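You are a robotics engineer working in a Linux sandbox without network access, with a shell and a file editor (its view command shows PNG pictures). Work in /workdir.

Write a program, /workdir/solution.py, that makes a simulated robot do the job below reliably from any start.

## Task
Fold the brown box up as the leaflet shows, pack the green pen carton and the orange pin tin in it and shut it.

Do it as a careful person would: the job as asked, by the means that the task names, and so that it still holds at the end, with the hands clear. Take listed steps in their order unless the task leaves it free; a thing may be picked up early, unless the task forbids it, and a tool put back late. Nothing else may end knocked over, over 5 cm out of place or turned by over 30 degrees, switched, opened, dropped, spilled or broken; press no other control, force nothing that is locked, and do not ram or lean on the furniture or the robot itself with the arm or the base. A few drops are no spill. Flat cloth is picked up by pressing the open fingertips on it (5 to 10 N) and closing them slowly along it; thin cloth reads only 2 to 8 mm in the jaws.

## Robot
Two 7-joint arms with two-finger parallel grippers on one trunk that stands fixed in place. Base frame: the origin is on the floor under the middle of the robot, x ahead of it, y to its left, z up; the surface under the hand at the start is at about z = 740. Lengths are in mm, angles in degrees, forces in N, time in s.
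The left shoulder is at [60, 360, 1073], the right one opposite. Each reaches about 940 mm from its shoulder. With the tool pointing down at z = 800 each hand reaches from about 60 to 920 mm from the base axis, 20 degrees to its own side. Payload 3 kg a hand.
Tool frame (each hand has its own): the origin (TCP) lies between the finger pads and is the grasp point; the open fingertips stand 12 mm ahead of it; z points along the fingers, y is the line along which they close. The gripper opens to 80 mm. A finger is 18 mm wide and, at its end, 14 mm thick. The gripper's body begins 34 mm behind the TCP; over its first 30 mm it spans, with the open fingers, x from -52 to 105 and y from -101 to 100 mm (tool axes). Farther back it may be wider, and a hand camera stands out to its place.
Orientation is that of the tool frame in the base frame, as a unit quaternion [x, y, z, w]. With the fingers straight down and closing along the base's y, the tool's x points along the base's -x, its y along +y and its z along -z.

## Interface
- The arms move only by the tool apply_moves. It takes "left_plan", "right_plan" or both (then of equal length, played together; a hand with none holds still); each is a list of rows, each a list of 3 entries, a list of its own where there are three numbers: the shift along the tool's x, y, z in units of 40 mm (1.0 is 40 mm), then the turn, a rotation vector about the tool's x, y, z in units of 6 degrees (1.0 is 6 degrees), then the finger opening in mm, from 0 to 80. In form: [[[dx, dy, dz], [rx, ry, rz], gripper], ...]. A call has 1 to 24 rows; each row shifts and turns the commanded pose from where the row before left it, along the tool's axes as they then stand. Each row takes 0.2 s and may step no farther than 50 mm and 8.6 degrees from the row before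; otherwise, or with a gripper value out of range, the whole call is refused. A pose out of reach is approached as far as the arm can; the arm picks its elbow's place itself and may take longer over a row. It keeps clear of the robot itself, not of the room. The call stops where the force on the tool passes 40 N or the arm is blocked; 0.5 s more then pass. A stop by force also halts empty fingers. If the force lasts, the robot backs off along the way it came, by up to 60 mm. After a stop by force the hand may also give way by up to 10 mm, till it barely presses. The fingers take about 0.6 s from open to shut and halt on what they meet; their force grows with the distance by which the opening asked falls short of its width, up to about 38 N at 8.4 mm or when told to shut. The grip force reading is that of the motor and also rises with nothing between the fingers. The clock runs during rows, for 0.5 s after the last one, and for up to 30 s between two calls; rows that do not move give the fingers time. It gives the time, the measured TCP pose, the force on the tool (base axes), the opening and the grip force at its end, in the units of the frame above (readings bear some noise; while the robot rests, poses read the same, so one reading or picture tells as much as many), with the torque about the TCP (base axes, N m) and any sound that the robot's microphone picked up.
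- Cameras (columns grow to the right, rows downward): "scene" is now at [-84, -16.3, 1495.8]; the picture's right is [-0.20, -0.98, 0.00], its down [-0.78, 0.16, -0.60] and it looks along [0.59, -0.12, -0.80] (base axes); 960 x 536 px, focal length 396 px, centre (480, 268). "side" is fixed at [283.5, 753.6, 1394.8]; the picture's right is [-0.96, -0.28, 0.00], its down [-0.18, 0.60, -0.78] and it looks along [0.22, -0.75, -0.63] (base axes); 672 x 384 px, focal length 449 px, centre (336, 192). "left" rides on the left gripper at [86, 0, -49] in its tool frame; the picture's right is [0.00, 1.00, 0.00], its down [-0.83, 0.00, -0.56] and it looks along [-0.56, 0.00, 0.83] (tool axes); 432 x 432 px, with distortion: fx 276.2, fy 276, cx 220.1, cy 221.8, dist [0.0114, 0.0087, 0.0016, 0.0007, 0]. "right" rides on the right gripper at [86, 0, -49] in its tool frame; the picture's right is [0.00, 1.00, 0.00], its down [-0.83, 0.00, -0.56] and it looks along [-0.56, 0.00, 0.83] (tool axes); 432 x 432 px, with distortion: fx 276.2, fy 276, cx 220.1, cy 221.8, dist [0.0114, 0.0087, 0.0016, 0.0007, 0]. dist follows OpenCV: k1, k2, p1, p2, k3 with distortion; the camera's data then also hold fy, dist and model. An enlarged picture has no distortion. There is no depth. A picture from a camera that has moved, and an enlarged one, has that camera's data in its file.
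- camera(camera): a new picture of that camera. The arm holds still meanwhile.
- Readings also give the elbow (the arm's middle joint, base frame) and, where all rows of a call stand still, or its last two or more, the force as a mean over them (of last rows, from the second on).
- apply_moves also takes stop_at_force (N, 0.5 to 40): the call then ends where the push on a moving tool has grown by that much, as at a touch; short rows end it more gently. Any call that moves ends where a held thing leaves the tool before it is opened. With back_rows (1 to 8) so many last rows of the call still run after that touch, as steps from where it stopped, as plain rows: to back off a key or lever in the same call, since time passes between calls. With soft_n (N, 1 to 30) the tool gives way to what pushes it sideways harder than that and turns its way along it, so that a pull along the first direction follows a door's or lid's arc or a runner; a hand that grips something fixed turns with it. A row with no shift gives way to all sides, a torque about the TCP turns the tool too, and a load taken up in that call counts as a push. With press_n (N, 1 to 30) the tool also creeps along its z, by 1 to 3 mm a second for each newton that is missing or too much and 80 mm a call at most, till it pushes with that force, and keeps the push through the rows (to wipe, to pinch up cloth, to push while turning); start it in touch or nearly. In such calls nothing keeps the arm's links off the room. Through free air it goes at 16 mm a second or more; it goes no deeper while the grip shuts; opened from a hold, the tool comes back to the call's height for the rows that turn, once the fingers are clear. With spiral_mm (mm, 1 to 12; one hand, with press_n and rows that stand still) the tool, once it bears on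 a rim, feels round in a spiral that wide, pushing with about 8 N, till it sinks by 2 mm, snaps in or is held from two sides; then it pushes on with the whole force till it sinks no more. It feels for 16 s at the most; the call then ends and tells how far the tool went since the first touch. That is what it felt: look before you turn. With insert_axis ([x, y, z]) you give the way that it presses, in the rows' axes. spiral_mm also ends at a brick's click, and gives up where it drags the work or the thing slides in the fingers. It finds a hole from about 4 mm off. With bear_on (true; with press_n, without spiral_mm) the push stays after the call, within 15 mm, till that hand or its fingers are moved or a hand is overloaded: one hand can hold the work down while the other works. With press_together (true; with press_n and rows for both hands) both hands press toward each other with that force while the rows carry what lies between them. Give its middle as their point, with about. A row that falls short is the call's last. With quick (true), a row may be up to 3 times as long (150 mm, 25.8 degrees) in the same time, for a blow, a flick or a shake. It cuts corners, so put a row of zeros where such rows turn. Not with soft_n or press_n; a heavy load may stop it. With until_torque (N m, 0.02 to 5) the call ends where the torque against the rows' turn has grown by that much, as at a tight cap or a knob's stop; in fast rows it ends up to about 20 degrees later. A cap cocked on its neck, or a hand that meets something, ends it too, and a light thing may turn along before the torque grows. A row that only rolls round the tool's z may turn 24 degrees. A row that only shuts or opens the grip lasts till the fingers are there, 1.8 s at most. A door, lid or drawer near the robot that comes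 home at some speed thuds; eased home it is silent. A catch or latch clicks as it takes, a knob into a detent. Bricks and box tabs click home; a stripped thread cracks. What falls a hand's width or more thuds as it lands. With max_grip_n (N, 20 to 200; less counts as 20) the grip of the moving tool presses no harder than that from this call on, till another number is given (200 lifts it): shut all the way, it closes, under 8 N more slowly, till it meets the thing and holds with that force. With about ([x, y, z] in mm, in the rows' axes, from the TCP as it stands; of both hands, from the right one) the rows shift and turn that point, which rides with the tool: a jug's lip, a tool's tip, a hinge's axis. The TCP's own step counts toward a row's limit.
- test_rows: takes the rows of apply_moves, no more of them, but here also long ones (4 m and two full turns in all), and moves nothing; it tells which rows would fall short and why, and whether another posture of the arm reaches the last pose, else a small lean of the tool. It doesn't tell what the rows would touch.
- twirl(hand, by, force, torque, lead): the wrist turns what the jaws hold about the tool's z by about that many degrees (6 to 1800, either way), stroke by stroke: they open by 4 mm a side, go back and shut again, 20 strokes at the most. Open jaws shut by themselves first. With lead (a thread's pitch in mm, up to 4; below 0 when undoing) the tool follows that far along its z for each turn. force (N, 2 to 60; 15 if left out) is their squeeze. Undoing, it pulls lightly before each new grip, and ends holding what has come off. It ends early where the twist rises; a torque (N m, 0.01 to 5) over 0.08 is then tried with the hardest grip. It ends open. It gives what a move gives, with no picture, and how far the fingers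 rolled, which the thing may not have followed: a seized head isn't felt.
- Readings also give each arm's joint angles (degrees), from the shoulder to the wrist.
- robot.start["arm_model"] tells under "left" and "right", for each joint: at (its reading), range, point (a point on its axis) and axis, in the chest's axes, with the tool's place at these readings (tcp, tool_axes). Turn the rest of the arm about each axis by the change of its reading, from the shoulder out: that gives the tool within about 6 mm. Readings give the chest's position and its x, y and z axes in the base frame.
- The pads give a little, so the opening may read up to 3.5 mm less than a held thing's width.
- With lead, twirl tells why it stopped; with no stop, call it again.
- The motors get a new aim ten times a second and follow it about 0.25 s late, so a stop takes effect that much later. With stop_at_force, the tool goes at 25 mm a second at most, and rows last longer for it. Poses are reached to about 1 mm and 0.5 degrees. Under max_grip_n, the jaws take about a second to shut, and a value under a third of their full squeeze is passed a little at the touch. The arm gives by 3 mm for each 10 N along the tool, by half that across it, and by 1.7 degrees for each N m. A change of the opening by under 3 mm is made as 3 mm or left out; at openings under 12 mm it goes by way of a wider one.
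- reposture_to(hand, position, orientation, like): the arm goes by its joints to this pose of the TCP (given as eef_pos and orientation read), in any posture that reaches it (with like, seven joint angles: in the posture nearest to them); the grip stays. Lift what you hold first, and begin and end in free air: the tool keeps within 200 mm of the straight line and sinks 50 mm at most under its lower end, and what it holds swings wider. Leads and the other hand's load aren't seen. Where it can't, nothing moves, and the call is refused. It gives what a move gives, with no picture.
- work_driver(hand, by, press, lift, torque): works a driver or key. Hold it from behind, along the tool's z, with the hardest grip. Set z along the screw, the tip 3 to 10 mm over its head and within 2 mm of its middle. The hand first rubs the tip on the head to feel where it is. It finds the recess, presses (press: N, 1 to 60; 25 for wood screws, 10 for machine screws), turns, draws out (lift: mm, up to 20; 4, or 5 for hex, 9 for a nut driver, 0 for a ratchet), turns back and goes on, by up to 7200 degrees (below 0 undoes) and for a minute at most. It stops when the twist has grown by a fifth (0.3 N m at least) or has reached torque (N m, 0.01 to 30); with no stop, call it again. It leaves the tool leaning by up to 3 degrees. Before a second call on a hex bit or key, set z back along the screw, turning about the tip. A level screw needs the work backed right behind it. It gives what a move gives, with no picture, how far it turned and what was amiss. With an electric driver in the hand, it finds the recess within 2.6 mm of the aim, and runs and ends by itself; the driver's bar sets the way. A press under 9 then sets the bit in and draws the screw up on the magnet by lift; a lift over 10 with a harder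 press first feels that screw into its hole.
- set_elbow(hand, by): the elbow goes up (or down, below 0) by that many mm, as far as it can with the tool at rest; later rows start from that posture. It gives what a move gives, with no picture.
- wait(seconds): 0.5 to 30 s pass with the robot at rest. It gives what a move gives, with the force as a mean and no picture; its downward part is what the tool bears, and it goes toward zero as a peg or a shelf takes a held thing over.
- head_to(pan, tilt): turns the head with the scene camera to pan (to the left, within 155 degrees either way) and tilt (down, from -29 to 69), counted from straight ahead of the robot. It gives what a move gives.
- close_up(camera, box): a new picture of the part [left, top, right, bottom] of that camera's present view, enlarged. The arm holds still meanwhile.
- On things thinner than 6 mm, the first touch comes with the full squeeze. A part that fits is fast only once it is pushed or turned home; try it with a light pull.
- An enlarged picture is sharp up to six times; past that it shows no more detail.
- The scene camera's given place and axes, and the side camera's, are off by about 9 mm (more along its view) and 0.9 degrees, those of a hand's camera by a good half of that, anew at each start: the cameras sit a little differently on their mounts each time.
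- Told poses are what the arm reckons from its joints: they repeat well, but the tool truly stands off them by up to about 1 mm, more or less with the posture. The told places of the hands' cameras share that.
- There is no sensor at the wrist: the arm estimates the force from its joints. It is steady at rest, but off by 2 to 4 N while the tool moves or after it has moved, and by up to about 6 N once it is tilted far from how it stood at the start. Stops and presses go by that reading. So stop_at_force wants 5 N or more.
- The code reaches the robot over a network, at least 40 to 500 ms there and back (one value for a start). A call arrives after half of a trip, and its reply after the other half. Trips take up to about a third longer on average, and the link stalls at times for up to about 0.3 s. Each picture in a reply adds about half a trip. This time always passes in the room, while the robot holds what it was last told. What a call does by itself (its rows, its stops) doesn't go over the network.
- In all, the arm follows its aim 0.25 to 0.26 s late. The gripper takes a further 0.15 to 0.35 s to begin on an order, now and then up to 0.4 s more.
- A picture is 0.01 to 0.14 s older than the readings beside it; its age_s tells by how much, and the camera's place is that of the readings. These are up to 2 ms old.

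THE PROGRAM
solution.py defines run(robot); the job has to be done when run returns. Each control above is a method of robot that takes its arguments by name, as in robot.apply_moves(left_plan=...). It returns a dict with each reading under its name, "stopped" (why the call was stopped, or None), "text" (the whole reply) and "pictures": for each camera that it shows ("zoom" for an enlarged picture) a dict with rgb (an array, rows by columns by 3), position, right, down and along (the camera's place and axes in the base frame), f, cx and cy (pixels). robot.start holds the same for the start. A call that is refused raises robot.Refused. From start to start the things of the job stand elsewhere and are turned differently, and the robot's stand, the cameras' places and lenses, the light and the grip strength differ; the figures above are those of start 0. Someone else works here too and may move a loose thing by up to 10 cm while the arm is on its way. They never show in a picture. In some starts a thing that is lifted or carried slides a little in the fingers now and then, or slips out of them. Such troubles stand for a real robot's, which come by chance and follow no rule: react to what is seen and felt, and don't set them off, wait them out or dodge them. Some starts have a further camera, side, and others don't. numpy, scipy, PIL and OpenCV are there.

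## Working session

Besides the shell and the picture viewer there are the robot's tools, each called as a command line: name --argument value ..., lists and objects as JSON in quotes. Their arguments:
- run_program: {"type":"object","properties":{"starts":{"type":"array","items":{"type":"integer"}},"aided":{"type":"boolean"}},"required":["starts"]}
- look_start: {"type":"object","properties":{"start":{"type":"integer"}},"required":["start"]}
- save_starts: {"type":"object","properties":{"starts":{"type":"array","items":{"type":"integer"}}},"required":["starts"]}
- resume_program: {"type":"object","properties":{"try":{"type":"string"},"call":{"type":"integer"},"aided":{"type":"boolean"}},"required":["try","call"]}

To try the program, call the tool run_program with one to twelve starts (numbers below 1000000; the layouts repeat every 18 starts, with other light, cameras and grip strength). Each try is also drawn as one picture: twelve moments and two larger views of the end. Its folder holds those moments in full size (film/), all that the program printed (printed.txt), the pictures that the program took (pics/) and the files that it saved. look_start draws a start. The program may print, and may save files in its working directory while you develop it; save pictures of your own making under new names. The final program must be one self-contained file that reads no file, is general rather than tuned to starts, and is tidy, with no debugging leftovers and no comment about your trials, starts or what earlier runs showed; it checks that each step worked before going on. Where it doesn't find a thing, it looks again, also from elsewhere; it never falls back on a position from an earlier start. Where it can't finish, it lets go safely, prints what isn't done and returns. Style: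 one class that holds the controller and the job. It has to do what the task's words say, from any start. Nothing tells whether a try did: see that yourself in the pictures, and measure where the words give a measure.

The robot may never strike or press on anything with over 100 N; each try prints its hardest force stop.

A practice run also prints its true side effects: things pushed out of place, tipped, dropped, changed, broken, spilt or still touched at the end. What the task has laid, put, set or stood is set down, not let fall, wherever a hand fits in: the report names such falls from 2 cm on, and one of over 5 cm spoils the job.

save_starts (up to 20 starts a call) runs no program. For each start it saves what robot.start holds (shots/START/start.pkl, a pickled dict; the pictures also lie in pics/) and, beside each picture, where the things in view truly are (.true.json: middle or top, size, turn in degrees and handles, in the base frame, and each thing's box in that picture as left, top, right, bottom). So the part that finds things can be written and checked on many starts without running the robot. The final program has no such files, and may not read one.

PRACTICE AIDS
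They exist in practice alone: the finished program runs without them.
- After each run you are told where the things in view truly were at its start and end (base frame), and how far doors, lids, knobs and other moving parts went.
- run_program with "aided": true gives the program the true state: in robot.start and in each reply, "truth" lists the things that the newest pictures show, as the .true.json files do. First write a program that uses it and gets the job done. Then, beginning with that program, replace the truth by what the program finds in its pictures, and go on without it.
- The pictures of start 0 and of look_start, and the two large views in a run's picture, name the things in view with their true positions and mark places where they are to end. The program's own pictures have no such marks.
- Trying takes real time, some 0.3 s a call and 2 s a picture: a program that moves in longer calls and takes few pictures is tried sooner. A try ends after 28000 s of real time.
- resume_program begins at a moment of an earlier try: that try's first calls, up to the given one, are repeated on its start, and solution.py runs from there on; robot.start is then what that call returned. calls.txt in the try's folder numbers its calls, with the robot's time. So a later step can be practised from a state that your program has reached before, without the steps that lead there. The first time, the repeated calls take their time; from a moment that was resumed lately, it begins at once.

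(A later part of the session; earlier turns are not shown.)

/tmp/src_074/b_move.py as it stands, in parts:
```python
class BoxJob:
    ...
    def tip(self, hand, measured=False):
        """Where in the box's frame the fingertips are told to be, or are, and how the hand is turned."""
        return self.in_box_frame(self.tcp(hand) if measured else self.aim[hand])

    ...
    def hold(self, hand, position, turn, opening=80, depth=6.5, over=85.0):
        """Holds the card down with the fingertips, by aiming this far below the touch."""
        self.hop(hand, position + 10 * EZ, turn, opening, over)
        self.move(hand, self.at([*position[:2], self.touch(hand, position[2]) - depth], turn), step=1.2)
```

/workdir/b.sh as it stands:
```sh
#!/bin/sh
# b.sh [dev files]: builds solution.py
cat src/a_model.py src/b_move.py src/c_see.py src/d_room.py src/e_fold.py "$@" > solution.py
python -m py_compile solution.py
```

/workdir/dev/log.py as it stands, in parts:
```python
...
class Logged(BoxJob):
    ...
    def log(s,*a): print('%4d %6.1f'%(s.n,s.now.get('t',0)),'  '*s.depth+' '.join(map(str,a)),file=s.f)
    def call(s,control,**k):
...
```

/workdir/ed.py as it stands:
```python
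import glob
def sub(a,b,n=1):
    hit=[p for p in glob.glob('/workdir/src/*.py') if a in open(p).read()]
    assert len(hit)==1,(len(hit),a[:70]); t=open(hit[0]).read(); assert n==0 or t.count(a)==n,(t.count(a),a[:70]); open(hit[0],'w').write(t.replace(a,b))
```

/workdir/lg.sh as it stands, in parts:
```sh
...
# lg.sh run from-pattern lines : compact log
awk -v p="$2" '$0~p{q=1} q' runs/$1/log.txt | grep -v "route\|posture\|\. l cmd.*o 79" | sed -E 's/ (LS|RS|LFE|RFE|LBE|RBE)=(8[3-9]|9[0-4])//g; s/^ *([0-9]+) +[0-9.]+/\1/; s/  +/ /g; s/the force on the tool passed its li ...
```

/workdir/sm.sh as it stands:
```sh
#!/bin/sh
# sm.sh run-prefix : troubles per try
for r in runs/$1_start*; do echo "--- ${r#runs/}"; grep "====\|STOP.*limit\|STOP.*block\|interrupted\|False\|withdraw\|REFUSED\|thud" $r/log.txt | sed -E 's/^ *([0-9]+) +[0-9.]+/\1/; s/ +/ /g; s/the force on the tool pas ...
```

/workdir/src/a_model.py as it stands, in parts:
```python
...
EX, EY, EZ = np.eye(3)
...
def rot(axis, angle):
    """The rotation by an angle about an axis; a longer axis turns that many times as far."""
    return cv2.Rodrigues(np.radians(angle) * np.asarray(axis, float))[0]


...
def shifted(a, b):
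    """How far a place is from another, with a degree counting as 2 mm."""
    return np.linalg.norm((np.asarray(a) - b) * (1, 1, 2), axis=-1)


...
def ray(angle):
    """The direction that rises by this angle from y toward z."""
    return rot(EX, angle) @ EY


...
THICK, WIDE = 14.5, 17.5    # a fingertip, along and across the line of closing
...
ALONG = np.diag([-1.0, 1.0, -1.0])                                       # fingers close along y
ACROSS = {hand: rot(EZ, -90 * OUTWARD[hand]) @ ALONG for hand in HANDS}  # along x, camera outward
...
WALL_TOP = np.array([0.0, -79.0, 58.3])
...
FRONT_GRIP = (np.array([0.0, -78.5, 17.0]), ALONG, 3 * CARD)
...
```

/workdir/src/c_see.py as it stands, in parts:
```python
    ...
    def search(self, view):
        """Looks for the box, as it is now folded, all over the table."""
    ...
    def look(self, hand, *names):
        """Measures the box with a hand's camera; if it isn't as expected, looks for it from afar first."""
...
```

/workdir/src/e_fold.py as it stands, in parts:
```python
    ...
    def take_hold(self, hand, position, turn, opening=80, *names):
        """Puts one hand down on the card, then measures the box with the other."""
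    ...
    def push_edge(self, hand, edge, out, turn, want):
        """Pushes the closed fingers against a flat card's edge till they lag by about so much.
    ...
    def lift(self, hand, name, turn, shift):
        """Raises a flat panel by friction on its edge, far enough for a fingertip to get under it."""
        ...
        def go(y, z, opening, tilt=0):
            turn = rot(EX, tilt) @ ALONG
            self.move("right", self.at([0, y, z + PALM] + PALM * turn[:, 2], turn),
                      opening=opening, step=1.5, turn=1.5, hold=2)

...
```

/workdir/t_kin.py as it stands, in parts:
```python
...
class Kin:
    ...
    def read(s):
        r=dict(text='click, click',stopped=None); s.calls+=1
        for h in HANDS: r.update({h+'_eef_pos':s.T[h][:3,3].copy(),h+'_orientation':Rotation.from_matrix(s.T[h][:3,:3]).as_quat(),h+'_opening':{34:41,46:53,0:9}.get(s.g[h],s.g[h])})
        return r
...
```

```bash
cd /workdir; ls runs | tail -12; ./sm.sh 079; d=$(ls runs | grep 079_start400); grep -n "push_edge\|   = \|match\|> lift\|> fold\|====" runs/$d/log.txt | sed -E 's/ (LS|RS|LFE|RFE|LBE|RBE)=(8[3-9]|9[0-4])//g; s/  +/ /g' | cut -c1-150 | head -120
```

```text
076_start414
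076_start416
076_start429
077_start4
078_start382
079_start382
079_start400
079_start418
079_start436
079_start5003
079_start5006
080_start17
--- 079_start382
[0@0] [1@23] [2@25] [3@77] [4@113] [5@157] 
   241 => False [5@241] [6@292] 
   315 interrupted: the left hand falls short 
   315 > withdraw [6@325] 
   347 STOP row 2 (right hand): LIMIT at 40 N [7@368] [8@391] [9@416] [10@454] [11@485] [12@503] [13@521] 
--- 079_start400
[0@0] [1@23] [2@25] 
   79 => False [2@79] [3@102] [4@137] [5@181] [6@232] 
   255 STOP row 12 (right hand): the arm was blocked (hand on something outside); [[-1.0, 1.0 
   255 interrupted: row 12 (right hand): the arm was blocked (hand on something 
   255 > withdraw [6@267] 
   276 > withdraw [6@287] [7@329] 
   361 => False [7@361] 
   386 => False [7@386] [8@409] [9@434] [10@458] [11@498] [12@516] [13@534] 
--- 079_start418
[0@0] 
   3 match scene False [1@23] [2@25] [3@77] [4@112] [5@156] [6@211] 
   243 match left False 
   251 interrupted: the other hand had to let go 
   251 > withdraw [6@256] [7@278] [8@301] [9@325] [10@362] [11@393] [12@411] [13@429] 
--- 079_start436
[0@0] [1@23] [2@25] 
   81 => False [2@81] 
   103 STOP row 9 (left hand): LIMIT at 40 N 
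   103 interrupted: row 9 (left hand): LIMIT a 
   103 > withdraw [2@115] [3@141] [4@176] [5@220] [6@272] 
   299 STOP row 2 (right hand): the arm was blocked (hand on something outside); [[-0.0, -1.0 
   299 interrupted: row 2 (right hand): the arm was blocked (hand on something  
   299 > withdraw [6@311] 
   320 > withdraw [6@331] [7@362] [8@385] [9@409] [10@433] [11@473] [12@491] [13@509] 
--- 079_start5003
[0@0] [1@23] [2@25] 
   47 interrupted: the fingers met something 
   47 interrupted: the fingers met something 
   47 > withdraw [3@98] [4@134] [5@167] [6@218] [7@251] [8@274] [9@299] [10@336] [11@367] [12@394] 
   395 REFUSED reposture_to it found no way there; nothing moved 
   398 STOP row 3 (right hand): LIMIT at 52 N 
   398 > withdraw [12@409] [13@436] 
--- 079_start5006
[0@0] [1@23] [2@25] 
   75 interrupted: the right hand falls short 
   75 > withdraw [2@85] 
   103 > withdraw 
1: 0 0.0 ==== 0 finding the blank
4: 3 3.5 match scene True est [409.4 90.6 -16.8] | err [-3.6 -1.1 -0.3] 
8: 23 39.4 ==== 1 surveying the table
12: 25 40.8 ==== 2 folding one side up
28: 61 98.5 match right True est [414.3 90.7 -16.8] | err [ 1.3 -0.8 -0.2] 
29: 61 98.5 > lift right left side 0
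30: 61 98.5 > push_edge right [-146.7 0. 0. ] [-1. 0. 0.] 5.3
33: 65 106.2 = (array([-153.2, 0. , 0.4]), np.float64(5.010926212383509))
34: 70 116.3 match right True est [417.1 89.5 -16.5] | err [ 1.5 -0.9 -0.3] 
35: 70 116.3 > lift right left side 0
36: 70 116.3 > push_edge right [-146.7 0. 0. ] [-1. 0. 0.] 5.3
39: 74 123.9 = (array([-153.2, 0. , 0.4]), np.float64(6.042114272499305))
40: 79 134.0 match right True est [417.8 89.3 -16.3] | err [ 1.6 -1. -0.2] 
42: 79 134.0 ==== 2 folding one side up
47: 86 143.5 match right True est [416.8 89.6 -16.4] | err [ 1.6 -1. -0.3] 
48: 86 143.5 > lift right left side 0
49: 86 143.5 > push_edge right [-146.7 0. 0. ] [-1. 0. 0.] 5.3
52: 90 151.1 = (array([-153.2, 0. , 0.3]), np.float64(4.438440677329311))
56: 95 161.2 match right True est [420.3 88.6 -16. ] LS=18 | err [ 1.4 -0.7 -0.2] 
57: 95 161.2 > fold right left side 158 -55 0
61: 102 180.6 match right True est [420.7 87.8 -15.5] LFE=-20 LBE=-21 | err [ 1.6 -0.8 -0.2] 
63: 102 180.6 ==== 3 folding the other side up
66: 106 187.8 match right True est [420.3 87.9 -15.6] LFE=-20 LBE=-21 | err [ 1.7 -0.7 -0.2] 
71: 113 202.2 match right True est [342.2 -11.3 -0.4] LFE=-20 LBE=-21 | err [ 1.4 -0.9 -0.3] 
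77: 121 215.0 match right True est [342.2 -11.4 -0.5] LFE=-20 LBE=-21 | err [ 1.3 -0.8 -0.2] 
78: 121 215.0 > lift right right side 0
79: 121 215.0 > push_edge right [146.7 0. 0. ] [1. 0. 0.] 5.3
82: 125 222.6 = (array([153.2, 0. , 0.3]), np.float64(4.364234777790102))
86: 130 232.6 match right True est [340.3 -11.9 -0.9] LFE=-20 LBE=-21 RS=18 | err [ 1.2 -0.5 -0.1] 
87: 130 232.6 > fold right right side 158 -55 0
91: 137 252.3 match right True est [340.1 -12.6 -0.9] LFE=-20 LBE=-21 RFE=-24 RBE=-20 | err [ 1. -1. -0.1] RBE=-24
93: 137 252.3 ==== 4 folding the front ears in
96: 141 262.3 match left True est [340.2 -9.8 -0.7] LFE=-21 LBE=-20 RFE=-24 RBE=-24 | err [0.9 1.7 0.1] 
99: 148 276.2 match left True est [399.3 49. 0.2] LFE=-21 LBE=-20 RFE=-24 RBE=-24 | err [ 0.1 1.6 -0. ] 
105: 155 288.6 match right True est [400.6 46.9 -0. ] LFE=-20 LBE=-20 RFE=-24 RBE=-25 | err [ 1.4 -0.5 -0.2] 
106: 155 288.6 > fold_ear right left front
114: 168 313.6 match right True est [402.8 46.7 0.5] LBE=-20 RFE=-24 RBE=-25 | err [ 1.6 -0.5 -0.2] 
115: 168 313.6 > fold_ear right right front
123: 181 337.3 match right True est [402. 47. 0.3] LBE=-21 RBE=-24 | err [ 1.4 -0.3 -0.2] 
125: 181 337.3 ==== 5 rolling the front wall over them
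130: 188 347.3 match right True est [401.6 46.5 0.3] LBE=-20 RBE=-25 | err [ 1. -0.7 -0.2] 
131: 188 347.3 > lift_front_wall
132: 188 347.3 > push_edge right [ -0. -196.3 -0. ] [-0. -1. -0.] 3.4
135: 192 357.6 = (array([ 0. , -205.7, 0.1]), np.float64(3.173153642355004))
145: 207 395.9 match right True est [402.6 47.3 0.5] FW=33 WT=16 IW=49 LBE=-21 RBE=-25 | err [ 1.4 0. -0.1] WT=10
173: 232 450.2 match right True est [402.3 46.3 0.3] FW=90 WT=39 IW=117 LBE=-20 RBE=-24 | err [ 1.4 0. -0.2] WT=90 IW=89
175: 232 450.2 ==== 6 folding the back ears in
178: 236 459.6 match right True est [402.1 46.2 0.4] FW=91 WT=90 IW=90 LBE=-20 RBE=-24 | err [ 1.3 -0.4 -0.1] 
183: 244 479.1 match right True est [ 409.7 -200.9 11.3] FW=91 WT=90 IW=90 LBE=-20 RBE=-24 | err [ 0.9 0.1 -0.1] 
188: 251 491.2 match left True est [ 409.8 -199.9 11.5] FW=89 WT=90 IW=90 LBE=-20 RBE=-25 | err [0.8 1.1 0.1] 
189: 251 491.2 > fold_ear left left back
202: 267 524.7 ==== 6 folding the back ears in
207: 276 541.0 match left True est [ 415.9 -228.8 16.1] FW=89 WT=90 IW=90 LBE=60 RBE=-25 | err [1.1 1.6 0.1] 
209: 287 560.0 ==== 6 folding the back ears in
213: 291 564.9 match right True est [ 416. -230.6 15.7] FW=91 WT=90 IW=90 LBE=60 RBE=-24 | err [ 1.2 -0.2 -0.3] 
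217: 298 580.0 match right True est [ 411. -200.3 11.9] FW=91 WT=90 IW=90 LBE=60 RBE=-24 | err [ 1.2 -0.3 -0.1] WT=86 IW=94
223: 305 591.1 match left True est [ 410.4 -198.8 12.2] FW=91 WT=90 IW=90 LBE=60 RBE=-24 | err [ 0.2 1.6 -0.1] 
224: 305 591.1 > fold_ear left left back
244: 316 610.4 match left True est [ 411.4 -199.2 12.1] FW=91 WT=90 IW=90 RBE=-25 | err [0.1 1.4 0. ]
245: 316 610.4 > fold_ear left right back
253: 329 634.5 match left True est [ 411.2 -199.1 12.1] FW=91 WT=90 IW=90 RBE=96 | err [-0.5 1.4 -0. ]
255: 329 634.5 ==== 7 folding the lid's flap
259: 336 644.0 match left True est [ 411.1 -198.8 12. ] FW=91 WT=90 IW=90 LF=6 RBE=96 | err [-0.1 1.9 0. ] LF=0 WT=87
260: 336 644.0 > lift left lid flap 0
261: 336 644.0 > push_edge left [ 0. 335.5 0. ] [0. 1. 0.] 5.3
263: 340 653.1 = (array([ 0. , 342.1, -0.2]), np.float64(4.705588290030448))
264: 345 664.1 match left True est [ 411.8 -198.7 12.2] FW=91 WT=90 IW=90 LF=12 RBE=96 | err [-0.6 3.4 0.1] LF=0 WT=87
265: 345 664.1 > fold left lid flap 112 0 50
266: 352 681.5 match left True est [ 411.3 -198.9 12. ] FW=91 WT=90 IW=90 LF=12 RBE=96 | err [-1.3 3.2 -0.1] LF=0 WT=87
267: 352 681.5 > lift left lid flap 0
268: 352 681.5 > push_edge left [ 0. 335.5 0. ] [0. 1. 0.] 5.3
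270: 356 690.2 = (array([ 0. , 342.1, -0.2]), np.float64(4.687901510542872))
272: 361 701.2 match left True est [ 412.7 -201. 12.1] FW=91 WT=90 IW=90 LF=4 RBE=96 | err [-0.1 1.6 -0. ] LF=0 WT=87
274: 361 701.2 ==== 7 folding the lid's flap
278: 368 709.9 match left True est [ 412.1 -200.6 12.1] FW=91 WT=90 IW=90 LF=6 RBE=96 | err [-0.2 1.8 0. ] LF=0 WT=87
279: 368 709.9 > lift left lid flap 0
280: 368 709.9 > push_edge left [ 0. 335.5 0. ] [0. 1. 0.] 5.3
282: 372 718.8 = (array([ 0. , 342.1, -0.2]), np.float64(4.708112203809719))
283: 377 730.0 match left True est [ 412.7 -201.1 12.1] FW=91 WT=90 IW=90 LF=6 RBE=96 | err [-0.5 2. 0.1] LF=0 WT=87
284: 377 730.0 > lift left lid flap 0
285: 377 730.0 > push_edge left [ 0. 335.5 0. ] [0. 1. 0.] 5.3
287: 381 739.0 = (array([ 0. , 342.1, -0.2]), np.float64(5.6618408514910925))
288: 386 750.1 match left True est [ 412.9 -201.5 12.1] FW=91 WT=90 IW=90 LF=8 RBE=96 | err [-0.4 2. 0.1] LF=0 WT=87
290: 386 750.1 ==== 7 folding the lid's flap
295: 393 758.7 match left True est [ 412.8 -201.7 12.1] FW=91 WT=90 IW=90 LF=6 RBE=96 | err [-0.2 1.7 -0.1] LF=0 WT=87
296: 393 758.7 > lift left lid flap 0
297: 393 758.7 > push_edge left [ 0. 335.5 0. ] [0. 1. 0.] 5.3
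300: 397 768.0 = (array([ 0. , 342.1, 0.9]), np.float64(4.601927609218308))
304: 402 779.0 match left True est [ 413.7 -202.7 12.2] FW=91 WT=90 IW=90 LF=19 RBE=96 | err [-0.3 1.7 0. ] WT=86
305: 402 779.0 > fold left lid flap 112 0 50
308: 409 796.2 match left True est [ 413.7 -202.6 12.2] FW=91 WT=90 IW=90 LF=62 RBE=96 | err [-0.3 1.5 0.1] WT=86
310: 409 796.2 ==== 8 folding the lid's left wing
315: 416 804.7 match left True est [ 413.8 -202.8 12.2] FW=91 WT=90 IW=90 LF=62 RBE=96 | err [0. 1.4 0.1] WT=86
316: 416 804.7 > lift left left lid wing 0
317: 416 804.7 > push_edge left [-134.3 232. 0. ] [-1. 0. 0.] 5.3
321: 421 813.4 = (array([-136.6, 232. , 0.5]), np.float64(4.408180704246774))
325: 426 823.3 match left True est [ 414.9 -203.2 11.2] FW=91 WT=90 IW=90 LF=62 LLW=21 RBE=96 | err [-0.4 1.8 0. ] WT=86
326: 426 823.3 > fold left left lid wing 165 8 0
329: 434 843.2 match left True est [ 415.8 -203.3 11.4] FW=91 WT=90 IW=90 LF=62 LLW=95 RBE=96 | err [0.7 1.7 0. ] WT=86
331: 434 843.2 ==== 9 folding the lid's right wing
336: 441 851.6 match left True est [ 414.9 -203.5 11.5] FW=91 WT=90 IW=90 LF=61 LLW=95 RBE=96 | err [0.6 1.4 0.1] WT=86
337: 441 851.6 > lift left right lid wing 0
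338: 441 851.6 > push_edge left [134.3 232. 0. ] [1. 0. 0.] 5.3
341: 445 859.2 = (array([140.9, 232. , 1.1]), np.float64(5.477653967386601))
345: 450 868.9 match left True est [ 416. -202.9 11.9] FW=91 WT=90 IW=90 LF=61 LLW=95 RLW=17 RBE=96 | err [0.7 1.2 0. ] WT=86
346: 450 868.9 > fold left right lid wing 165 8 0
349: 458 888.8 match left True est [ 415.4 -203. 11.8] FW=91 WT=90 IW=90 LF=61 LLW=96 RLW=95 RBE=96 | err [ 0. 1. -0.] WT=86
351: 458 888.8 ==== 10 folding the back wall up
355: 462 896.8 match right True est [ 416.3 -204.6 11.5] FW=91 WT=90 IW=90 LF=61 LLW=97 RLW=97 RBE=96 | err [ 1.3 -0. -0.3] WT=86
359: 469 913.6 match right True est [ 421. -201.3 -0.1] FW=91 WT=90 IW=90 LF=61 LLW=97 RLW=97 RBE=96 | err [ 1.4 -0.9 -0.5] WT=84 IW=95
361: 471 914.9 match right True est [ 421. -200.6 -0.1] FW=91 WT=90 IW=90 BW=2 LF=61 LLW=98 RLW=98 RBE=97 | err [ 1.4 -0.2 -0.5] WT=84 IW=95
365: 477 928.9 match left True est [ 420.5 -199.3 -0.3] FW=91 WT=90 IW=90 LF=61 LLW=96 RLW=95 RBE=96 | err [ 0.3 1.3 -0.1] IW=96 WT=84
376: 496 976.5 match left True est [ 420.4 -200.3 -0.2] FW=91 WT=90 IW=90 BW=25 LF=62 LLW=98 RLW=96 RBE=96 | err [ 0.2 0.1 -0. ] IW=97 WT=83 L=3
379: 498 981.7 ==== 11 packing the green pen carton
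380: 501 988.5 match right True est [ 421.4 -200.4 -0.5] FW=91 WT=90 IW=90 BW=24 LF=62 LLW=98 RLW=96 RBE=96 | err [ 1.6 0. -0.3] WT=82 IW=98
384: 514 1012.7 match right True est [ 421.2 -200.6 -0.5] FW=91 WT=90 IW=90 BW=24 LF=62 LLW=97 RLW=96 RBE=96 | err [ 1.4 -0.2 -0.3] WT=82 IW=98
387: 516 1015.8 ==== 12 packing the orange pin tin
388: 519 1020.2 match right True est [ 421.3 -200.5 -0.5] FW=91 WT=90 IW=90 BW=24 LF=62 LLW=97 RLW=96 RBE=97 | err [ 1.5 -0.1 -0.4] WT=82 IW=98
392: 532 1044.0 match right True est [ 421.3 -200.6 -0.5] FW=91 WT=90 IW=90 BW=24 LF=62 LLW=97 RLW=96 RBE=97 | err [ 1.5 -0.2 -0.3] WT=82 IW=98
395: 534 1047.2 ==== 13 shutting the lid
```

```bash
cd /workdir; cat > /tmp/lifts.py <<'E'
import re,glob,sys
rows=[]
for f in sorted(glob.glob('runs/0[5-7]*_start*/log.txt')):
    n=int(f[5:8])
    if n<int(sys.argv[1]): continue
    L=open(f).read().split('\n')
    for i,l in enumerate(L):
        m=re.search(r'> lift (\w+) (.*) -?\d+$',l)
        if not m: continue
        name=m[2]; sh=''.join(w[0] for w in name.split()).upper()
        lev=lag=None; F=off=None; ang=0; est=None
        for k in L[i+1:i+16]:
            q=re.search(r'= \(array\(\[(.*)\]\), (?:np.float64\()?([-\d.]+)',k)
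            if q: lev=float(q[1].split(',')[2]); lag=float(q[2])
            q=re.search(r'off \[(.*?)\].*F \[(.*?)\]',k)
            if q and lev is None: off=q[1].split(); F=q[2].split()
            q=re.search(r'~.* '+sh+r'=(\d+)',k)
            if q: ang=max(ang,int(q[1]))
            if 'match' in k:
                q=re.search(r' '+sh+r'=(\d+)',k.split('|')[0]); est=int(q[1]) if q else 0; break
        if lev is not None: rows.append((f[5:-8],m[1],sh,lev,lag,off,F,ang,est))
print(len(rows))
for r in rows:
    if r[7]<30: print(r)
import collections
print(collections.Counter((r[2],r[7]>=30) for r in rows))
import numpy as np
for sh in ('LS','RS','LF','LLW','RLW'):
    ok=[r for r in rows if r[2]==sh and r[7]>=30]
    print(sh,'lev',np.percentile([r[3] for r in ok],[0,10,50,90,100]).round(1),'lag',np.percentile([r[4] for r in ok],[0,10,50,90,100]).round(1),'ang',np.percentile([r[7] for r in ok],[0,10,50,90,100]))
E
python /tmp/lifts.py 60 | cut -c1-170
```

```text
298
('066_start17', 'left', 'LLW', 0.6, 3.001352434625346, ['-3.', '1.6', '0.1'], ['-11.', '5.', '2.'], 12, 11)
('069_start9', 'right', 'LS', -1.5, 12.642064039858013, ['-12.6', '-0.2', '0.4'], ['-27.', '-4.', '3.'], 0, 0)
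('071_start16', 'left', 'LF', 0.3, 5.951845958833587, ['-0.2', '6.', '1.2'], ['-1.', '12.', '1.'], 0, 6)
('071_start7', 'right', 'LS', 0.8, 5.151340884335781, ['-5.2', '2.', '1.1'], ['-10.', '-3.', '3.'], 0, 0)
('071_start7', 'left', 'RLW', 0.1, 4.426548037229338, ['4.4', '-0.2', '1.8'], ['7.', '1.', '0.'], 15, 11)
('072_start110', 'left', 'LLW', 0.1, 4.392566938479263, ['-4.4', '-0.2', '0.8'], ['-7.', '1.', '1.'], 13, 11)
('072_start114', 'left', 'LLW', 0.2, 3.723761015546444, ['-3.7', '0.2', '0.1'], ['-11.', '6.', '3.'], 11, 10)
('072_start115', 'right', 'LS', 0.5, 5.104071747157889, ['-5.1', '-0.1', '0.9'], ['-7.', '-4.', '2.'], 0, 0)
('072_start120', 'left', 'LLW', 0.2, 5.04727758378732, ['-5.', '0.5', '0.1'], ['-10.', '3.', '8.'], 11, 10)
('073_start207', 'right', 'LS', 0.1, 4.408621600407656, ['-4.4', '0.3', '1.5'], ['-11.', '-3.', '2.'], 17, 14)
('073_start208', 'left', 'LLW', 0.1, 4.447306275631831, ['-4.4', '1.3', '0.'], ['-10.', '5.', '1.'], 11, 12)
('073_start211', 'right', 'LS', -0.2, 8.336651275703076, ['-8.3', '-2.1', '-2.1'], ['-16.', '0.', '-2.'], 0, 0)
('076_start382', 'left', 'LLW', -0.1, 4.742698980953094, ['-4.7', '2.', '0.5'], ['-12.', '5.', '3.'], 0, 0)
('076_start407', 'right', 'LS', -0.2, 4.948086803007158, ['-4.9', '-1.', '1.8'], ['-9.', '-4.', '4.'], 0, 0)
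('079_start400', 'right', 'LS', 0.4, 5.010926212383509, ['-5.', '-1.2', '1.7'], ['-9.', '-2.', '0.'], 0, 0)
('079_start400', 'right', 'LS', 0.4, 6.042114272499305, ['-6.', '-1.9', '1.4'], ['-11.', '-4.', '2.'], 0, 0)
('079_start400', 'left', 'LF', -0.2, 4.705588290030448, ['1.1', '4.7', '1.6'], ['-0.', '11.', '2.'], 0, 12)
('079_start400', 'left', 'LF', -0.2, 4.687901510542872, ['1.7', '4.7', '1.4'], ['-2.', '11.', '4.'], 0, 4)
('079_start400', 'left', 'LF', -0.2, 4.708112203809719, ['1.8', '4.7', '1.1'], ['-1.', '12.', '3.'], 0, 6)
('079_start400', 'left', 'LF', -0.2, 5.6618408514910925, ['1.5', '5.7', '1.4'], ['-3.', '12.', '2.'], 0, 8)
('079_start418', 'right', 'LS', 0.2, 4.311075274241318, ['-4.3', '-2.9', '0.2'], ['-6.', '-0.', '-1.'], 12, 12)
('079_start418', 'left', 'RLW', 0.2, 4.805970882164132, ['4.8', '1.7', '0.5'], ['9.', '2.', '0.'], 14, 11)
('079_start436', 'right', 'LS', 0.7, 0.14304975820257937, ['1.2', '1.9', '2.8'], ['-0.', '2.', '1.'], 0, 0)
('079_start436', 'right', 'LS', 0.5, 4.818365549983014, ['-4.8', '0.6', '1.6'], ['-9.', '-1.', '-1.'], 0, 0)
('079_start436', 'right', 'LS', 0.4, 4.771772580316053, ['-4.8', '0.5', '1.4'], ['-9.', '-0.', '0.'], 0, 0)
('079_start436', 'right', 'LS', 0.4, 4.6007730358228685, ['-4.6', '0.5', '1.4'], ['-9.', '-1.', '1.'], 0, 0)
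('079_start5006', 'right', 'LS', 0.2, 4.727619025288362, ['-4.7', '0.2', '0.2'], ['-6.', '-1.', '2.'], 14, None)
Counter({('RS', True): 61, ('LS', True): 60, ('LF', True): 52, ('RLW', True): 51, ('LLW', True): 47, ('LS', False): 14, ('LLW', False): 6, ('LF', False): 5, ('RLW', False
LS lev [-1.5 -0.4  0.2  0.6  0.9] lag [3.8 4.4 4.8 5.5 6.3] ang [40. 42. 44. 46. 47.]
RS lev [-0.3  0.1  0.4  1.   1.4] lag [3.6 4.4 4.8 5.3 5.5] ang [44. 45. 46. 47. 48.]
LF lev [-0.1  0.   0.3  0.8  1.1] lag [4.2 4.6 5.2 5.5 5.8] ang [41. 42. 43. 44. 46.]
LLW lev [-1.5 -0.3  0.2  0.5  1.1] lag [3.  3.7 4.6 5.  5.6] ang [39. 41. 43. 45. 61.]
RLW lev [-0.4  0.   0.3  0.8  1.6] lag [3.  4.  4.6 5.  5.5] ang [44. 45. 46. 48. 65.]
```

```bash
cd /workdir; cat >> /tmp/lifts.py <<'E'
print('----')
R=[r for r in rows if r[5]]
for lo,hi in ((-3,-.5),(-.5,0),(0,.4),(.4,.8),(.8,1.1),(1.1,1.4),(1.4,1.7),(1.7,2),(2,5)):
    a=[r for r in R if lo<=float(r[5][2])<hi]; b=[r for r in R if lo<=float(r[5][2])+r[3]<hi]
    f=lambda a:(sum(r[7]>=30 for r in a),sum(5<r[7]<30 for r in a),sum(r[7]<=5 for r in a))
    print(lo,hi,'off',f(a),'abs',f(b))
for r in R:
    if float(r[5][2])>1.0 and r[7]>=30: print(r[:4],round(r[4],1),*r[5:])
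E
python /tmp/lifts.py 60 | sed -n '/----/,$p' | cut -c1-150
```

```text
----
-3 -0.5 off (5, 0, 1) abs (7, 0, 2)
-0.5 0 off (15, 0, 0) abs (11, 0, 0)
0 0.4 off (143, 6, 0) abs (74, 3, 0)
0.4 0.8 off (63, 1, 2) abs (87, 4, 1)
0.8 1.1 off (13, 1, 1) abs (33, 1, 1)
1.1 1.4 off (14, 0, 3) abs (15, 0, 2)
1.4 1.7 off (3, 1, 7) abs (18, 1, 4)
1.7 2 off (9, 1, 2) abs (5, 1, 4)
2 5 off (6, 0, 1) abs (21, 0, 3)
('060_start8', 'right', 'RS', 0.3) 5.0 ['5.', '-2.6', '1.5'] ['7.', '-0.', '-2.'] 46 15
('061_start0', 'right', 'RS', 0.9) 4.7 ['4.7', '-2.3', '1.2'] ['8.', '-2.', '-1.'] 46 17
('061_start6', 'right', 'RS', 1.0) 4.8 ['4.8', '-2.8', '2.3'] ['11.', '-1.', '-1.'] 47 18
('066_start0', 'right', 'RS', 1.1) 5.1 ['5.1', '-1.2', '1.3'] ['11.', '-2.', '0.'] 47 17
('066_start10', 'left', 'RS', 1.3) 4.5 ['4.5', '2.2', '1.8'] ['11.', '6.', '-0.'] 47 20
('066_start10', 'left', 'RLW', 1.6) 4.5 ['4.5', '1.4', '1.1'] ['9.', '5.', '1.'] 48 19
('066_start3', 'left', 'RLW', 0.0) 4.3 ['4.3', '1.1', '2.'] ['12.', '4.', '-1.'] 47 18
('069_start10', 'left', 'RS', 1.4) 4.5 ['4.5', '3.1', '1.3'] ['13.', '8.', '0.'] 48 20
('069_start11', 'left', 'RLW', -0.1) 4.6 ['4.6', '1.3', '1.8'] ['6.', '1.', '0.'] 46 14
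('069_start4', 'right', 'RS', 0.2) 5.0 ['5.', '-1.1', '1.2'] ['12.', '-2.', '-1.'] 47 18
('071_start0', 'right', 'RS', 0.9) 5.3 ['5.3', '-3.4', '1.3'] ['8.', '-4.', '-0.'] 46 17
('071_start13', 'right', 'LS', -0.6) 5.4 ['-5.4', '0.6', '1.7'] ['-7.', '-3.', '0.'] 44 15
('071_start13', 'left', 'RLW', 0.9) 4.6 ['4.6', '1.1', '1.5'] ['11.', '3.', '-0.'] 46 16
('071_start14', 'left', 'RLW', 0.3) 4.8 ['4.8', '2.5', '1.3'] ['10.', '3.', '-1.'] 47 16
('071_start15', 'left', 'RLW', 0.1) 4.8 ['4.8', '3.9', '1.3'] ['13.', '4.', '0.'] 46 18
('071_start15', 'left', 'RLW', 0.3) 4.7 ['4.7', '1.7', '1.9'] ['11.', '-1.', '4.'] 60 35
('071_start15', 'left', 'RLW', 0.2) 4.6 ['4.6', '1.6', '4.'] ['16.', '1.', '8.'] 65 38
('071_start7', 'right', 'RS', 0.5) 5.5 ['5.5', '-2.4', '1.3'] ['11.', '-2.', '-1.'] 48 18
('072_start108', 'left', 'LF', 0.4) 5.0 ['-0.1', '5.', '1.1'] ['-1.', '12.', '0.'] 44 20
('072_start109', 'right', 'RS', 1.0) 4.8 ['4.8', '-1.7', '1.9'] ['11.', '-2.', '-1.'] 47 17
('072_start114', 'right', 'RS', 0.5) 5.2 ['5.2', '-4.1', '2.5'] ['12.', '-2.', '-1.'] 47 18
('072_start120', 'right', 'RS', -0.1) 5.3 ['5.3', '-2.8', '1.2'] ['14.', '-2.', '-1.'] 47 18
('073_start203', 'right', 'RS', 0.3) 5.5 ['5.5', '-3.2', '1.8'] ['10.', '-3.', '-0.'] 47 18
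('073_start203', 'left', 'RLW', 0.8) 4.6 ['4.6', '1.7', '1.3'] ['8.', '2.', '-0.'] 46 18
('073_start208', 'left', 'RS', 0.4) 4.7 ['4.7', '2.8', '1.1'] ['13.', '4.', '2.'] 46 19
('074_start377', 'left', 'RLW', 0.5) 4.4 ['4.4', '2.3', '1.9'] ['13.', '3.', '-0.'] 46 16
('076_start395', 'left', 'RS', 0.3) 4.5 ['4.5', '0.9', '2.'] ['12.', '4.', '2.'] 47 20
('076_start411', 'left', 'RLW', 1.2) 4.4 ['4.4', '2.', '1.7'] ['14.', '4.', '0.'] 48 19
('076_start413', 'left', 'RS', 0.1) 5.4 ['5.4', '2.', '2.3'] ['10.', '1.', '1.'] 45 18
('076_start429', 'left', 'RLW', 0.4) 4.9 ['4.9', '3.3', '1.1'] ['10.', '2.', '3.'] 47 18
('079_start400', 'left', 'RLW', 1.1) 5.5 ['5.5', '1.3', '1.7'] ['6.', '1.', '2.'] 44 17
('079_start5003', 'left', 'RS', 0.3) 5.1 ['5.1', '2.8', '1.6'] ['14.', '5.', '0.'] 47 20
```

```bash
cd /workdir; sed -n '12,60p;255,306p' runs/079_start400/log.txt | grep -v "match\|route\|=>" | sed -E 's/  +/ /g' | cut -c1-150
```

```text
 25 40.8 ==== 2 folding one side up
 25 40.8 > put_aside green pen carton
 27 44.8 posture right [-108. 50. 128. 158. -41. 65. 53.]
 29 46.3 spot right ton [ 380.5 -244.5 149.5] 0.20960409055637458 true [379.0, -244.0, 749.0] -30.0
 29 46.3 > pick right green pen carton
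 32 52.4 > lower right green pen carton [ 624. -240. 30.] 7.5
 40 63.7 spot right ton [ 624.5 -241.2 30.3] 0.22581052703913462 true [623.0, -240.0, 749.0] 30.0
 40 63.7 > put_aside orange pin tin
 42 65.4 spot right tin [ 517.8 -178.1 32.1] 0.3246568186990283 true [516.0, -177.0, 749.0] -36.0
 42 65.4 > pick right orange pin tin
 45 71.4 > lower right orange pin tin [ 720. -276. 105.] 7.5
 53 84.6 spot right tin [ 722.2 -277.3 137.1] 0.30403073605663933 true [720.0, -276.0, 749.0] 24.0
 54 87.6 > hold left [78. 95. 3.] 80
 56 91.5 posture left [-68. 36. 98. 131. -42. 62. 37.]
 59 96.8 . l cmd [78. 95. -3.1] off [-0.9 -0.1 6.4] a0.3 F [-6. 2. 16.] o 79.9 g0
 61 98.5 > lift right left side 0
 61 98.5 > push_edge right [-146.7 0. 0. ] [-1. 0. 0.] 5.3
 65 106.2 ~ [415. 91. -16. 0.]
 65 106.2 . r cmd [-153.2 -0. 0.4] off [-5. -1.2 1.7] a0.5 F [-9. -2. 0.] o 0.0 g31
 65 106.2 = (array([-153.2, 0. , 0.4]), np.float64(5.010926212383509))
 70 116.3 > lift right left side 0
 70 116.3 > push_edge right [-146.7 0. 0. ] [-1. 0. 0.] 5.3
 74 123.9 ~ [417. 90. -16. 0.]
 74 123.9 . r cmd [-153.3 -0. 0.4] off [-6. -1.9 1.4] a0.4 F [-11. -4. 2.] o 0.0 g31
 74 123.9 = (array([-153.2, 0. , 0.4]), np.float64(6.042114272499305))
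 79 134.0 ==== 2 folding one side up
 80 136.5 > hold left [78. 95. 3.] 80
 81 137.9 ~ [415. 91. -16. 0.]
 84 142.3 . l cmd [78. 95. -3.] off [-0.9 0.1 6.4] a0.3 F [-7. 2. 16.] o 79.9 g0
 86 143.5 > lift right left side 0
 86 143.5 > push_edge right [-146.7 0. 0. ] [-1. 0. 0.] 5.3
 90 151.1 ~ [418. 90. -16. 0.]
 90 151.1 . r cmd [-153.2 0. 0.3] off [-4.4 0.5 0.4] a0.5 F [-9. -4. -0.] o 0.0 g31
 90 151.1 = (array([-153.2, 0. , 0.3]), np.float64(4.438440677329311))
 91 155.5 ~ LS=44 [420. 89. -16. 0.]
 91 155.5 . r cmd [-136.1 0. 41. ] off [-3.6 0.5 0.7] a0.2 F [-6. -5. 2.] o 0.0 g30
 92 157.2 ~ LS=18 
 95 161.2 > fold right left side 158 -55 0
 97 169.4 ~ LBE=-21 LFE=-21 LS=145 
 97 169.4 . r cmd [-66.5 -55. 19.1] off [-3.3 0.4 6.1] a0.2 F [-10. -6. 14.] o 0.0 g31
 99 177.1 ~ LS=87 
 329 634.5 ==== 7 folding the lid's flap
 330 636.3 > hold right [ 0. 156. 5.1] 70
 334 642.8 . r cmd [ 0. 156. -1.4] off [0. 0.7 6.2] a0.1 F [-8. -1. 17.] o 69.9 g0
 336 644.0 > lift left lid flap 0
 336 644.0 > push_edge left [ 0. 335.5 0. ] [0. 1. 0.] 5.3
 340 653.1 . l cmd [ -0. 342. -0.2] off [1.1 4.7 1.6] a0.5 F [-0. 11. 2.] o 0.0 g30
 340 653.1 = (array([ 0. , 342.1, -0.2]), np.float64(4.705588290030448))
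 345 664.1 > fold left lid flap 112 0 50
 352 681.5 > lift left lid flap 0
 352 681.5 > push_edge left [ 0. 335.5 0. ] [0. 1. 0.] 5.3
 356 690.2 . l cmd [ -0. 342.1 -0.2] off [1.7 4.7 1.4] a0.8 F [-2. 11. 4.] o 0.0 g31
 356 690.2 = (array([ 0. , 342.1, -0.2]), np.float64(4.687901510542872))
 357 694.6 ~ [ 413. -203. 12. 0.]
 361 701.2 ==== 7 folding the lid's flap
 362 703.0 > hold right [ 0. 156. 5.1] 70
 366 708.9 . r cmd [ 0. 156. -1.3] off [ 0.3 -0. 6.2] a0.1 F [-3. -2. 16.] o 69.9 g0
 368 709.9 > lift left lid flap 0
 368 709.9 > push_edge left [ 0. 335.5 0. ] [0. 1. 0.] 5.3
 372 718.8 . l cmd [ -0. 342.1 -0.2] off [1.8 4.7 1.1] a0.6 F [-1. 12. 3.] o 0.0 g31
 372 718.8 = (array([ 0. , 342.1, -0.2]), np.float64(4.708112203809719))
 377 730.0 > lift left lid flap 0
 377 730.0 > push_edge left [ 0. 335.5 0. ] [0. 1. 0.] 5.3
 381 739.0 . l cmd [ -0. 342.1 -0.2] off [1.5 5.7 1.4] a0.5 F [-3. 12. 2.] o 0.0 g31
 381 739.0 = (array([ 0. , 342.1, -0.2]), np.float64(5.6618408514910925))
 386 750.1 ==== 7 folding the lid's flap
 387 751.9 > hold right [ 0. 156. 5.1] 70
 390 756.4 . r cmd [ -0. 156. 2.8] off [ 0. -0.3 2.5] a0.2 F [-4. -1. 8.] o 69.9 g0
 391 757.8 . r cmd [ -0. 156. -1.2] off [ 0. -0.2 6.3] a0.1 F [-7. -1. 16.] o 69.9 g0
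 393 758.7 > lift left lid flap 0
 393 758.7 > push_edge left [ 0. 335.5 0. ] [0. 1. 0.] 5.3
 395 765.0 . l cmd [ 0. 355. -2.] off [1.3 0.4 3. ] a0.3 F [-1. 3. 8.] o 0.0 g31
 397 768.0 . l cmd [ -0. 342.1 0.9] off [1.4 4.6 0.6] a0.4 F [-1. 11. 3.] o 0.0 g31
 397 768.0 = (array([ 0. , 342.1, 0.9]), np.float64(4.601927609218308))
 398 772.3 ~ LF=44 
 398 772.3 . l cmd [ 0. 328.1 34.5] off [1.1 4.1 1.7] a0.8 F [-2. 13. 10.] o 0.0 g31
 399 773.9 ~ LF=19 
 402 779.0 > fold left lid flap 112 0 50
 404 785.5 ~ LF=106 
```

```bash
cd /workdir; cp -r src /tmp/src_080; cat > /tmp/e.py <<'E'
from ed import sub
sub('''WALL_TOP = np.array([0.0, -79.0, 58.3])
''','''WALL_TOP = np.array([0.0, -79.0, 58.3])
WALL_HOLD = {lean: (WALL_TOP + WIDE / 2 * ray(lean), rot(EX, lean) @ ACROSS["right"], 60) for lean in (30, 45)}
''')
sub('''("right", WALL_TOP, ACROSS["right"], 80),
                         *(("left", (99''','''("right", *WALL_HOLD[30]), ("right", *FRONT_GRIP),
                         *(("left", (99''')
sub('''("right", (0, -78, 28), ALONG, 40),
                   ("right", WALL_TOP, rot(EX, 45) @ ACROSS["right"], 60),
''','''("right", (0, -78, 28), ALONG, 40), ("right", *WALL_HOLD[45]),
''')
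sub('''self.take_hold("right", WALL_TOP, ACROSS["right"], 80, *names)''','''self.take_hold("right", *WALL_HOLD[30], *names)''')
sub('''        turn = rot(EX, 45) @ ACROSS["right"]
        self.hold("right", WALL_TOP - WIDE / 2 * turn[:, 0], turn, 60, depth=5, over=100)
''','''        self.hold("right", *WALL_HOLD[45], depth=5, over=100)
''')
sub('''        """Puts one hand down on the card, then measures the box with the other."""''',
'''        """Puts one hand down on the card with its elbow out of the way, then measures the box with the other."""''')
sub('''        self.hold(hand, np.array(position, float), turn, opening)
        self.look(other''','''        self.hold(hand, np.array(position, float), turn, opening)
        with suppress(self.robot.Refused):
            self.call("set_elbow", hand=hand, by=-120)
        self.look(other''')
sub('''    def push_edge(self, hand, edge, out, turn, want):''','''    def push_edge(self, hand, edge, out, turn, want, sink=0.0):''')
sub('''        aim[2] = level
''','''        aim[2] = level - sink
''')
sub('''    def lift(self, hand, name, turn, shift):''','''    def lift(self, hand, name, turn, shift, sink):''')
sub('''part.out * part.length, part.out, turn, 5.3)''','''part.out * part.length, part.out, turn, 5.3, sink)''')
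sub('''        """Lifts and folds a panel until it stays up by enough; the shifts say where along y the fingers go."""
        for _ in range(2):
            if self.angle[name] < 25:
                self.lift(hand, name, turn, shifts[0])''','''        """Lifts and folds a panel until it stays up by enough; the shifts say where along y the fingers go.

        A second lift aims lower, as fingers that ride up on the edge lose it.
        """
        for flat, sink in ((13, 0.0), (25, 1.5)):
            if self.angle[name] < flat:
                self.lift(hand, name, turn, shifts[0], sink)''')
sub('''[shifted(places, place) - 50 for step, place in self.dead_ends if step == name]''','''[np.maximum(shifted(places, place) - 50, -24) for step, place in self.dead_ends if step == name]''')
E
PYTHONPATH=. python /tmp/e.py; awk 'length>120' src/*.py; cat dev/conf.py
cat >> dev/log.py <<'E'
_c=Logged.call
def _call(s,control,**k):
    if control=='set_elbow': e0=np.array(s.now[k['hand']+'_elbow']); p0=s.tip(k['hand'],True)[0]
    r=_c(s,control,**k)
    if control=='set_elbow': s.log('elbow',k['hand'],np.round(e0),np.round(r[k['hand']+'_elbow']),'tip',s.tip(k['hand'],True)[0]-p0,'F',np.round(r[k['hand']+'_contact_force']))
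    return r
Logged.call=_call
E
./b.sh dev/log.py
```

```text
VERBOSE=0; SAVE=1
```

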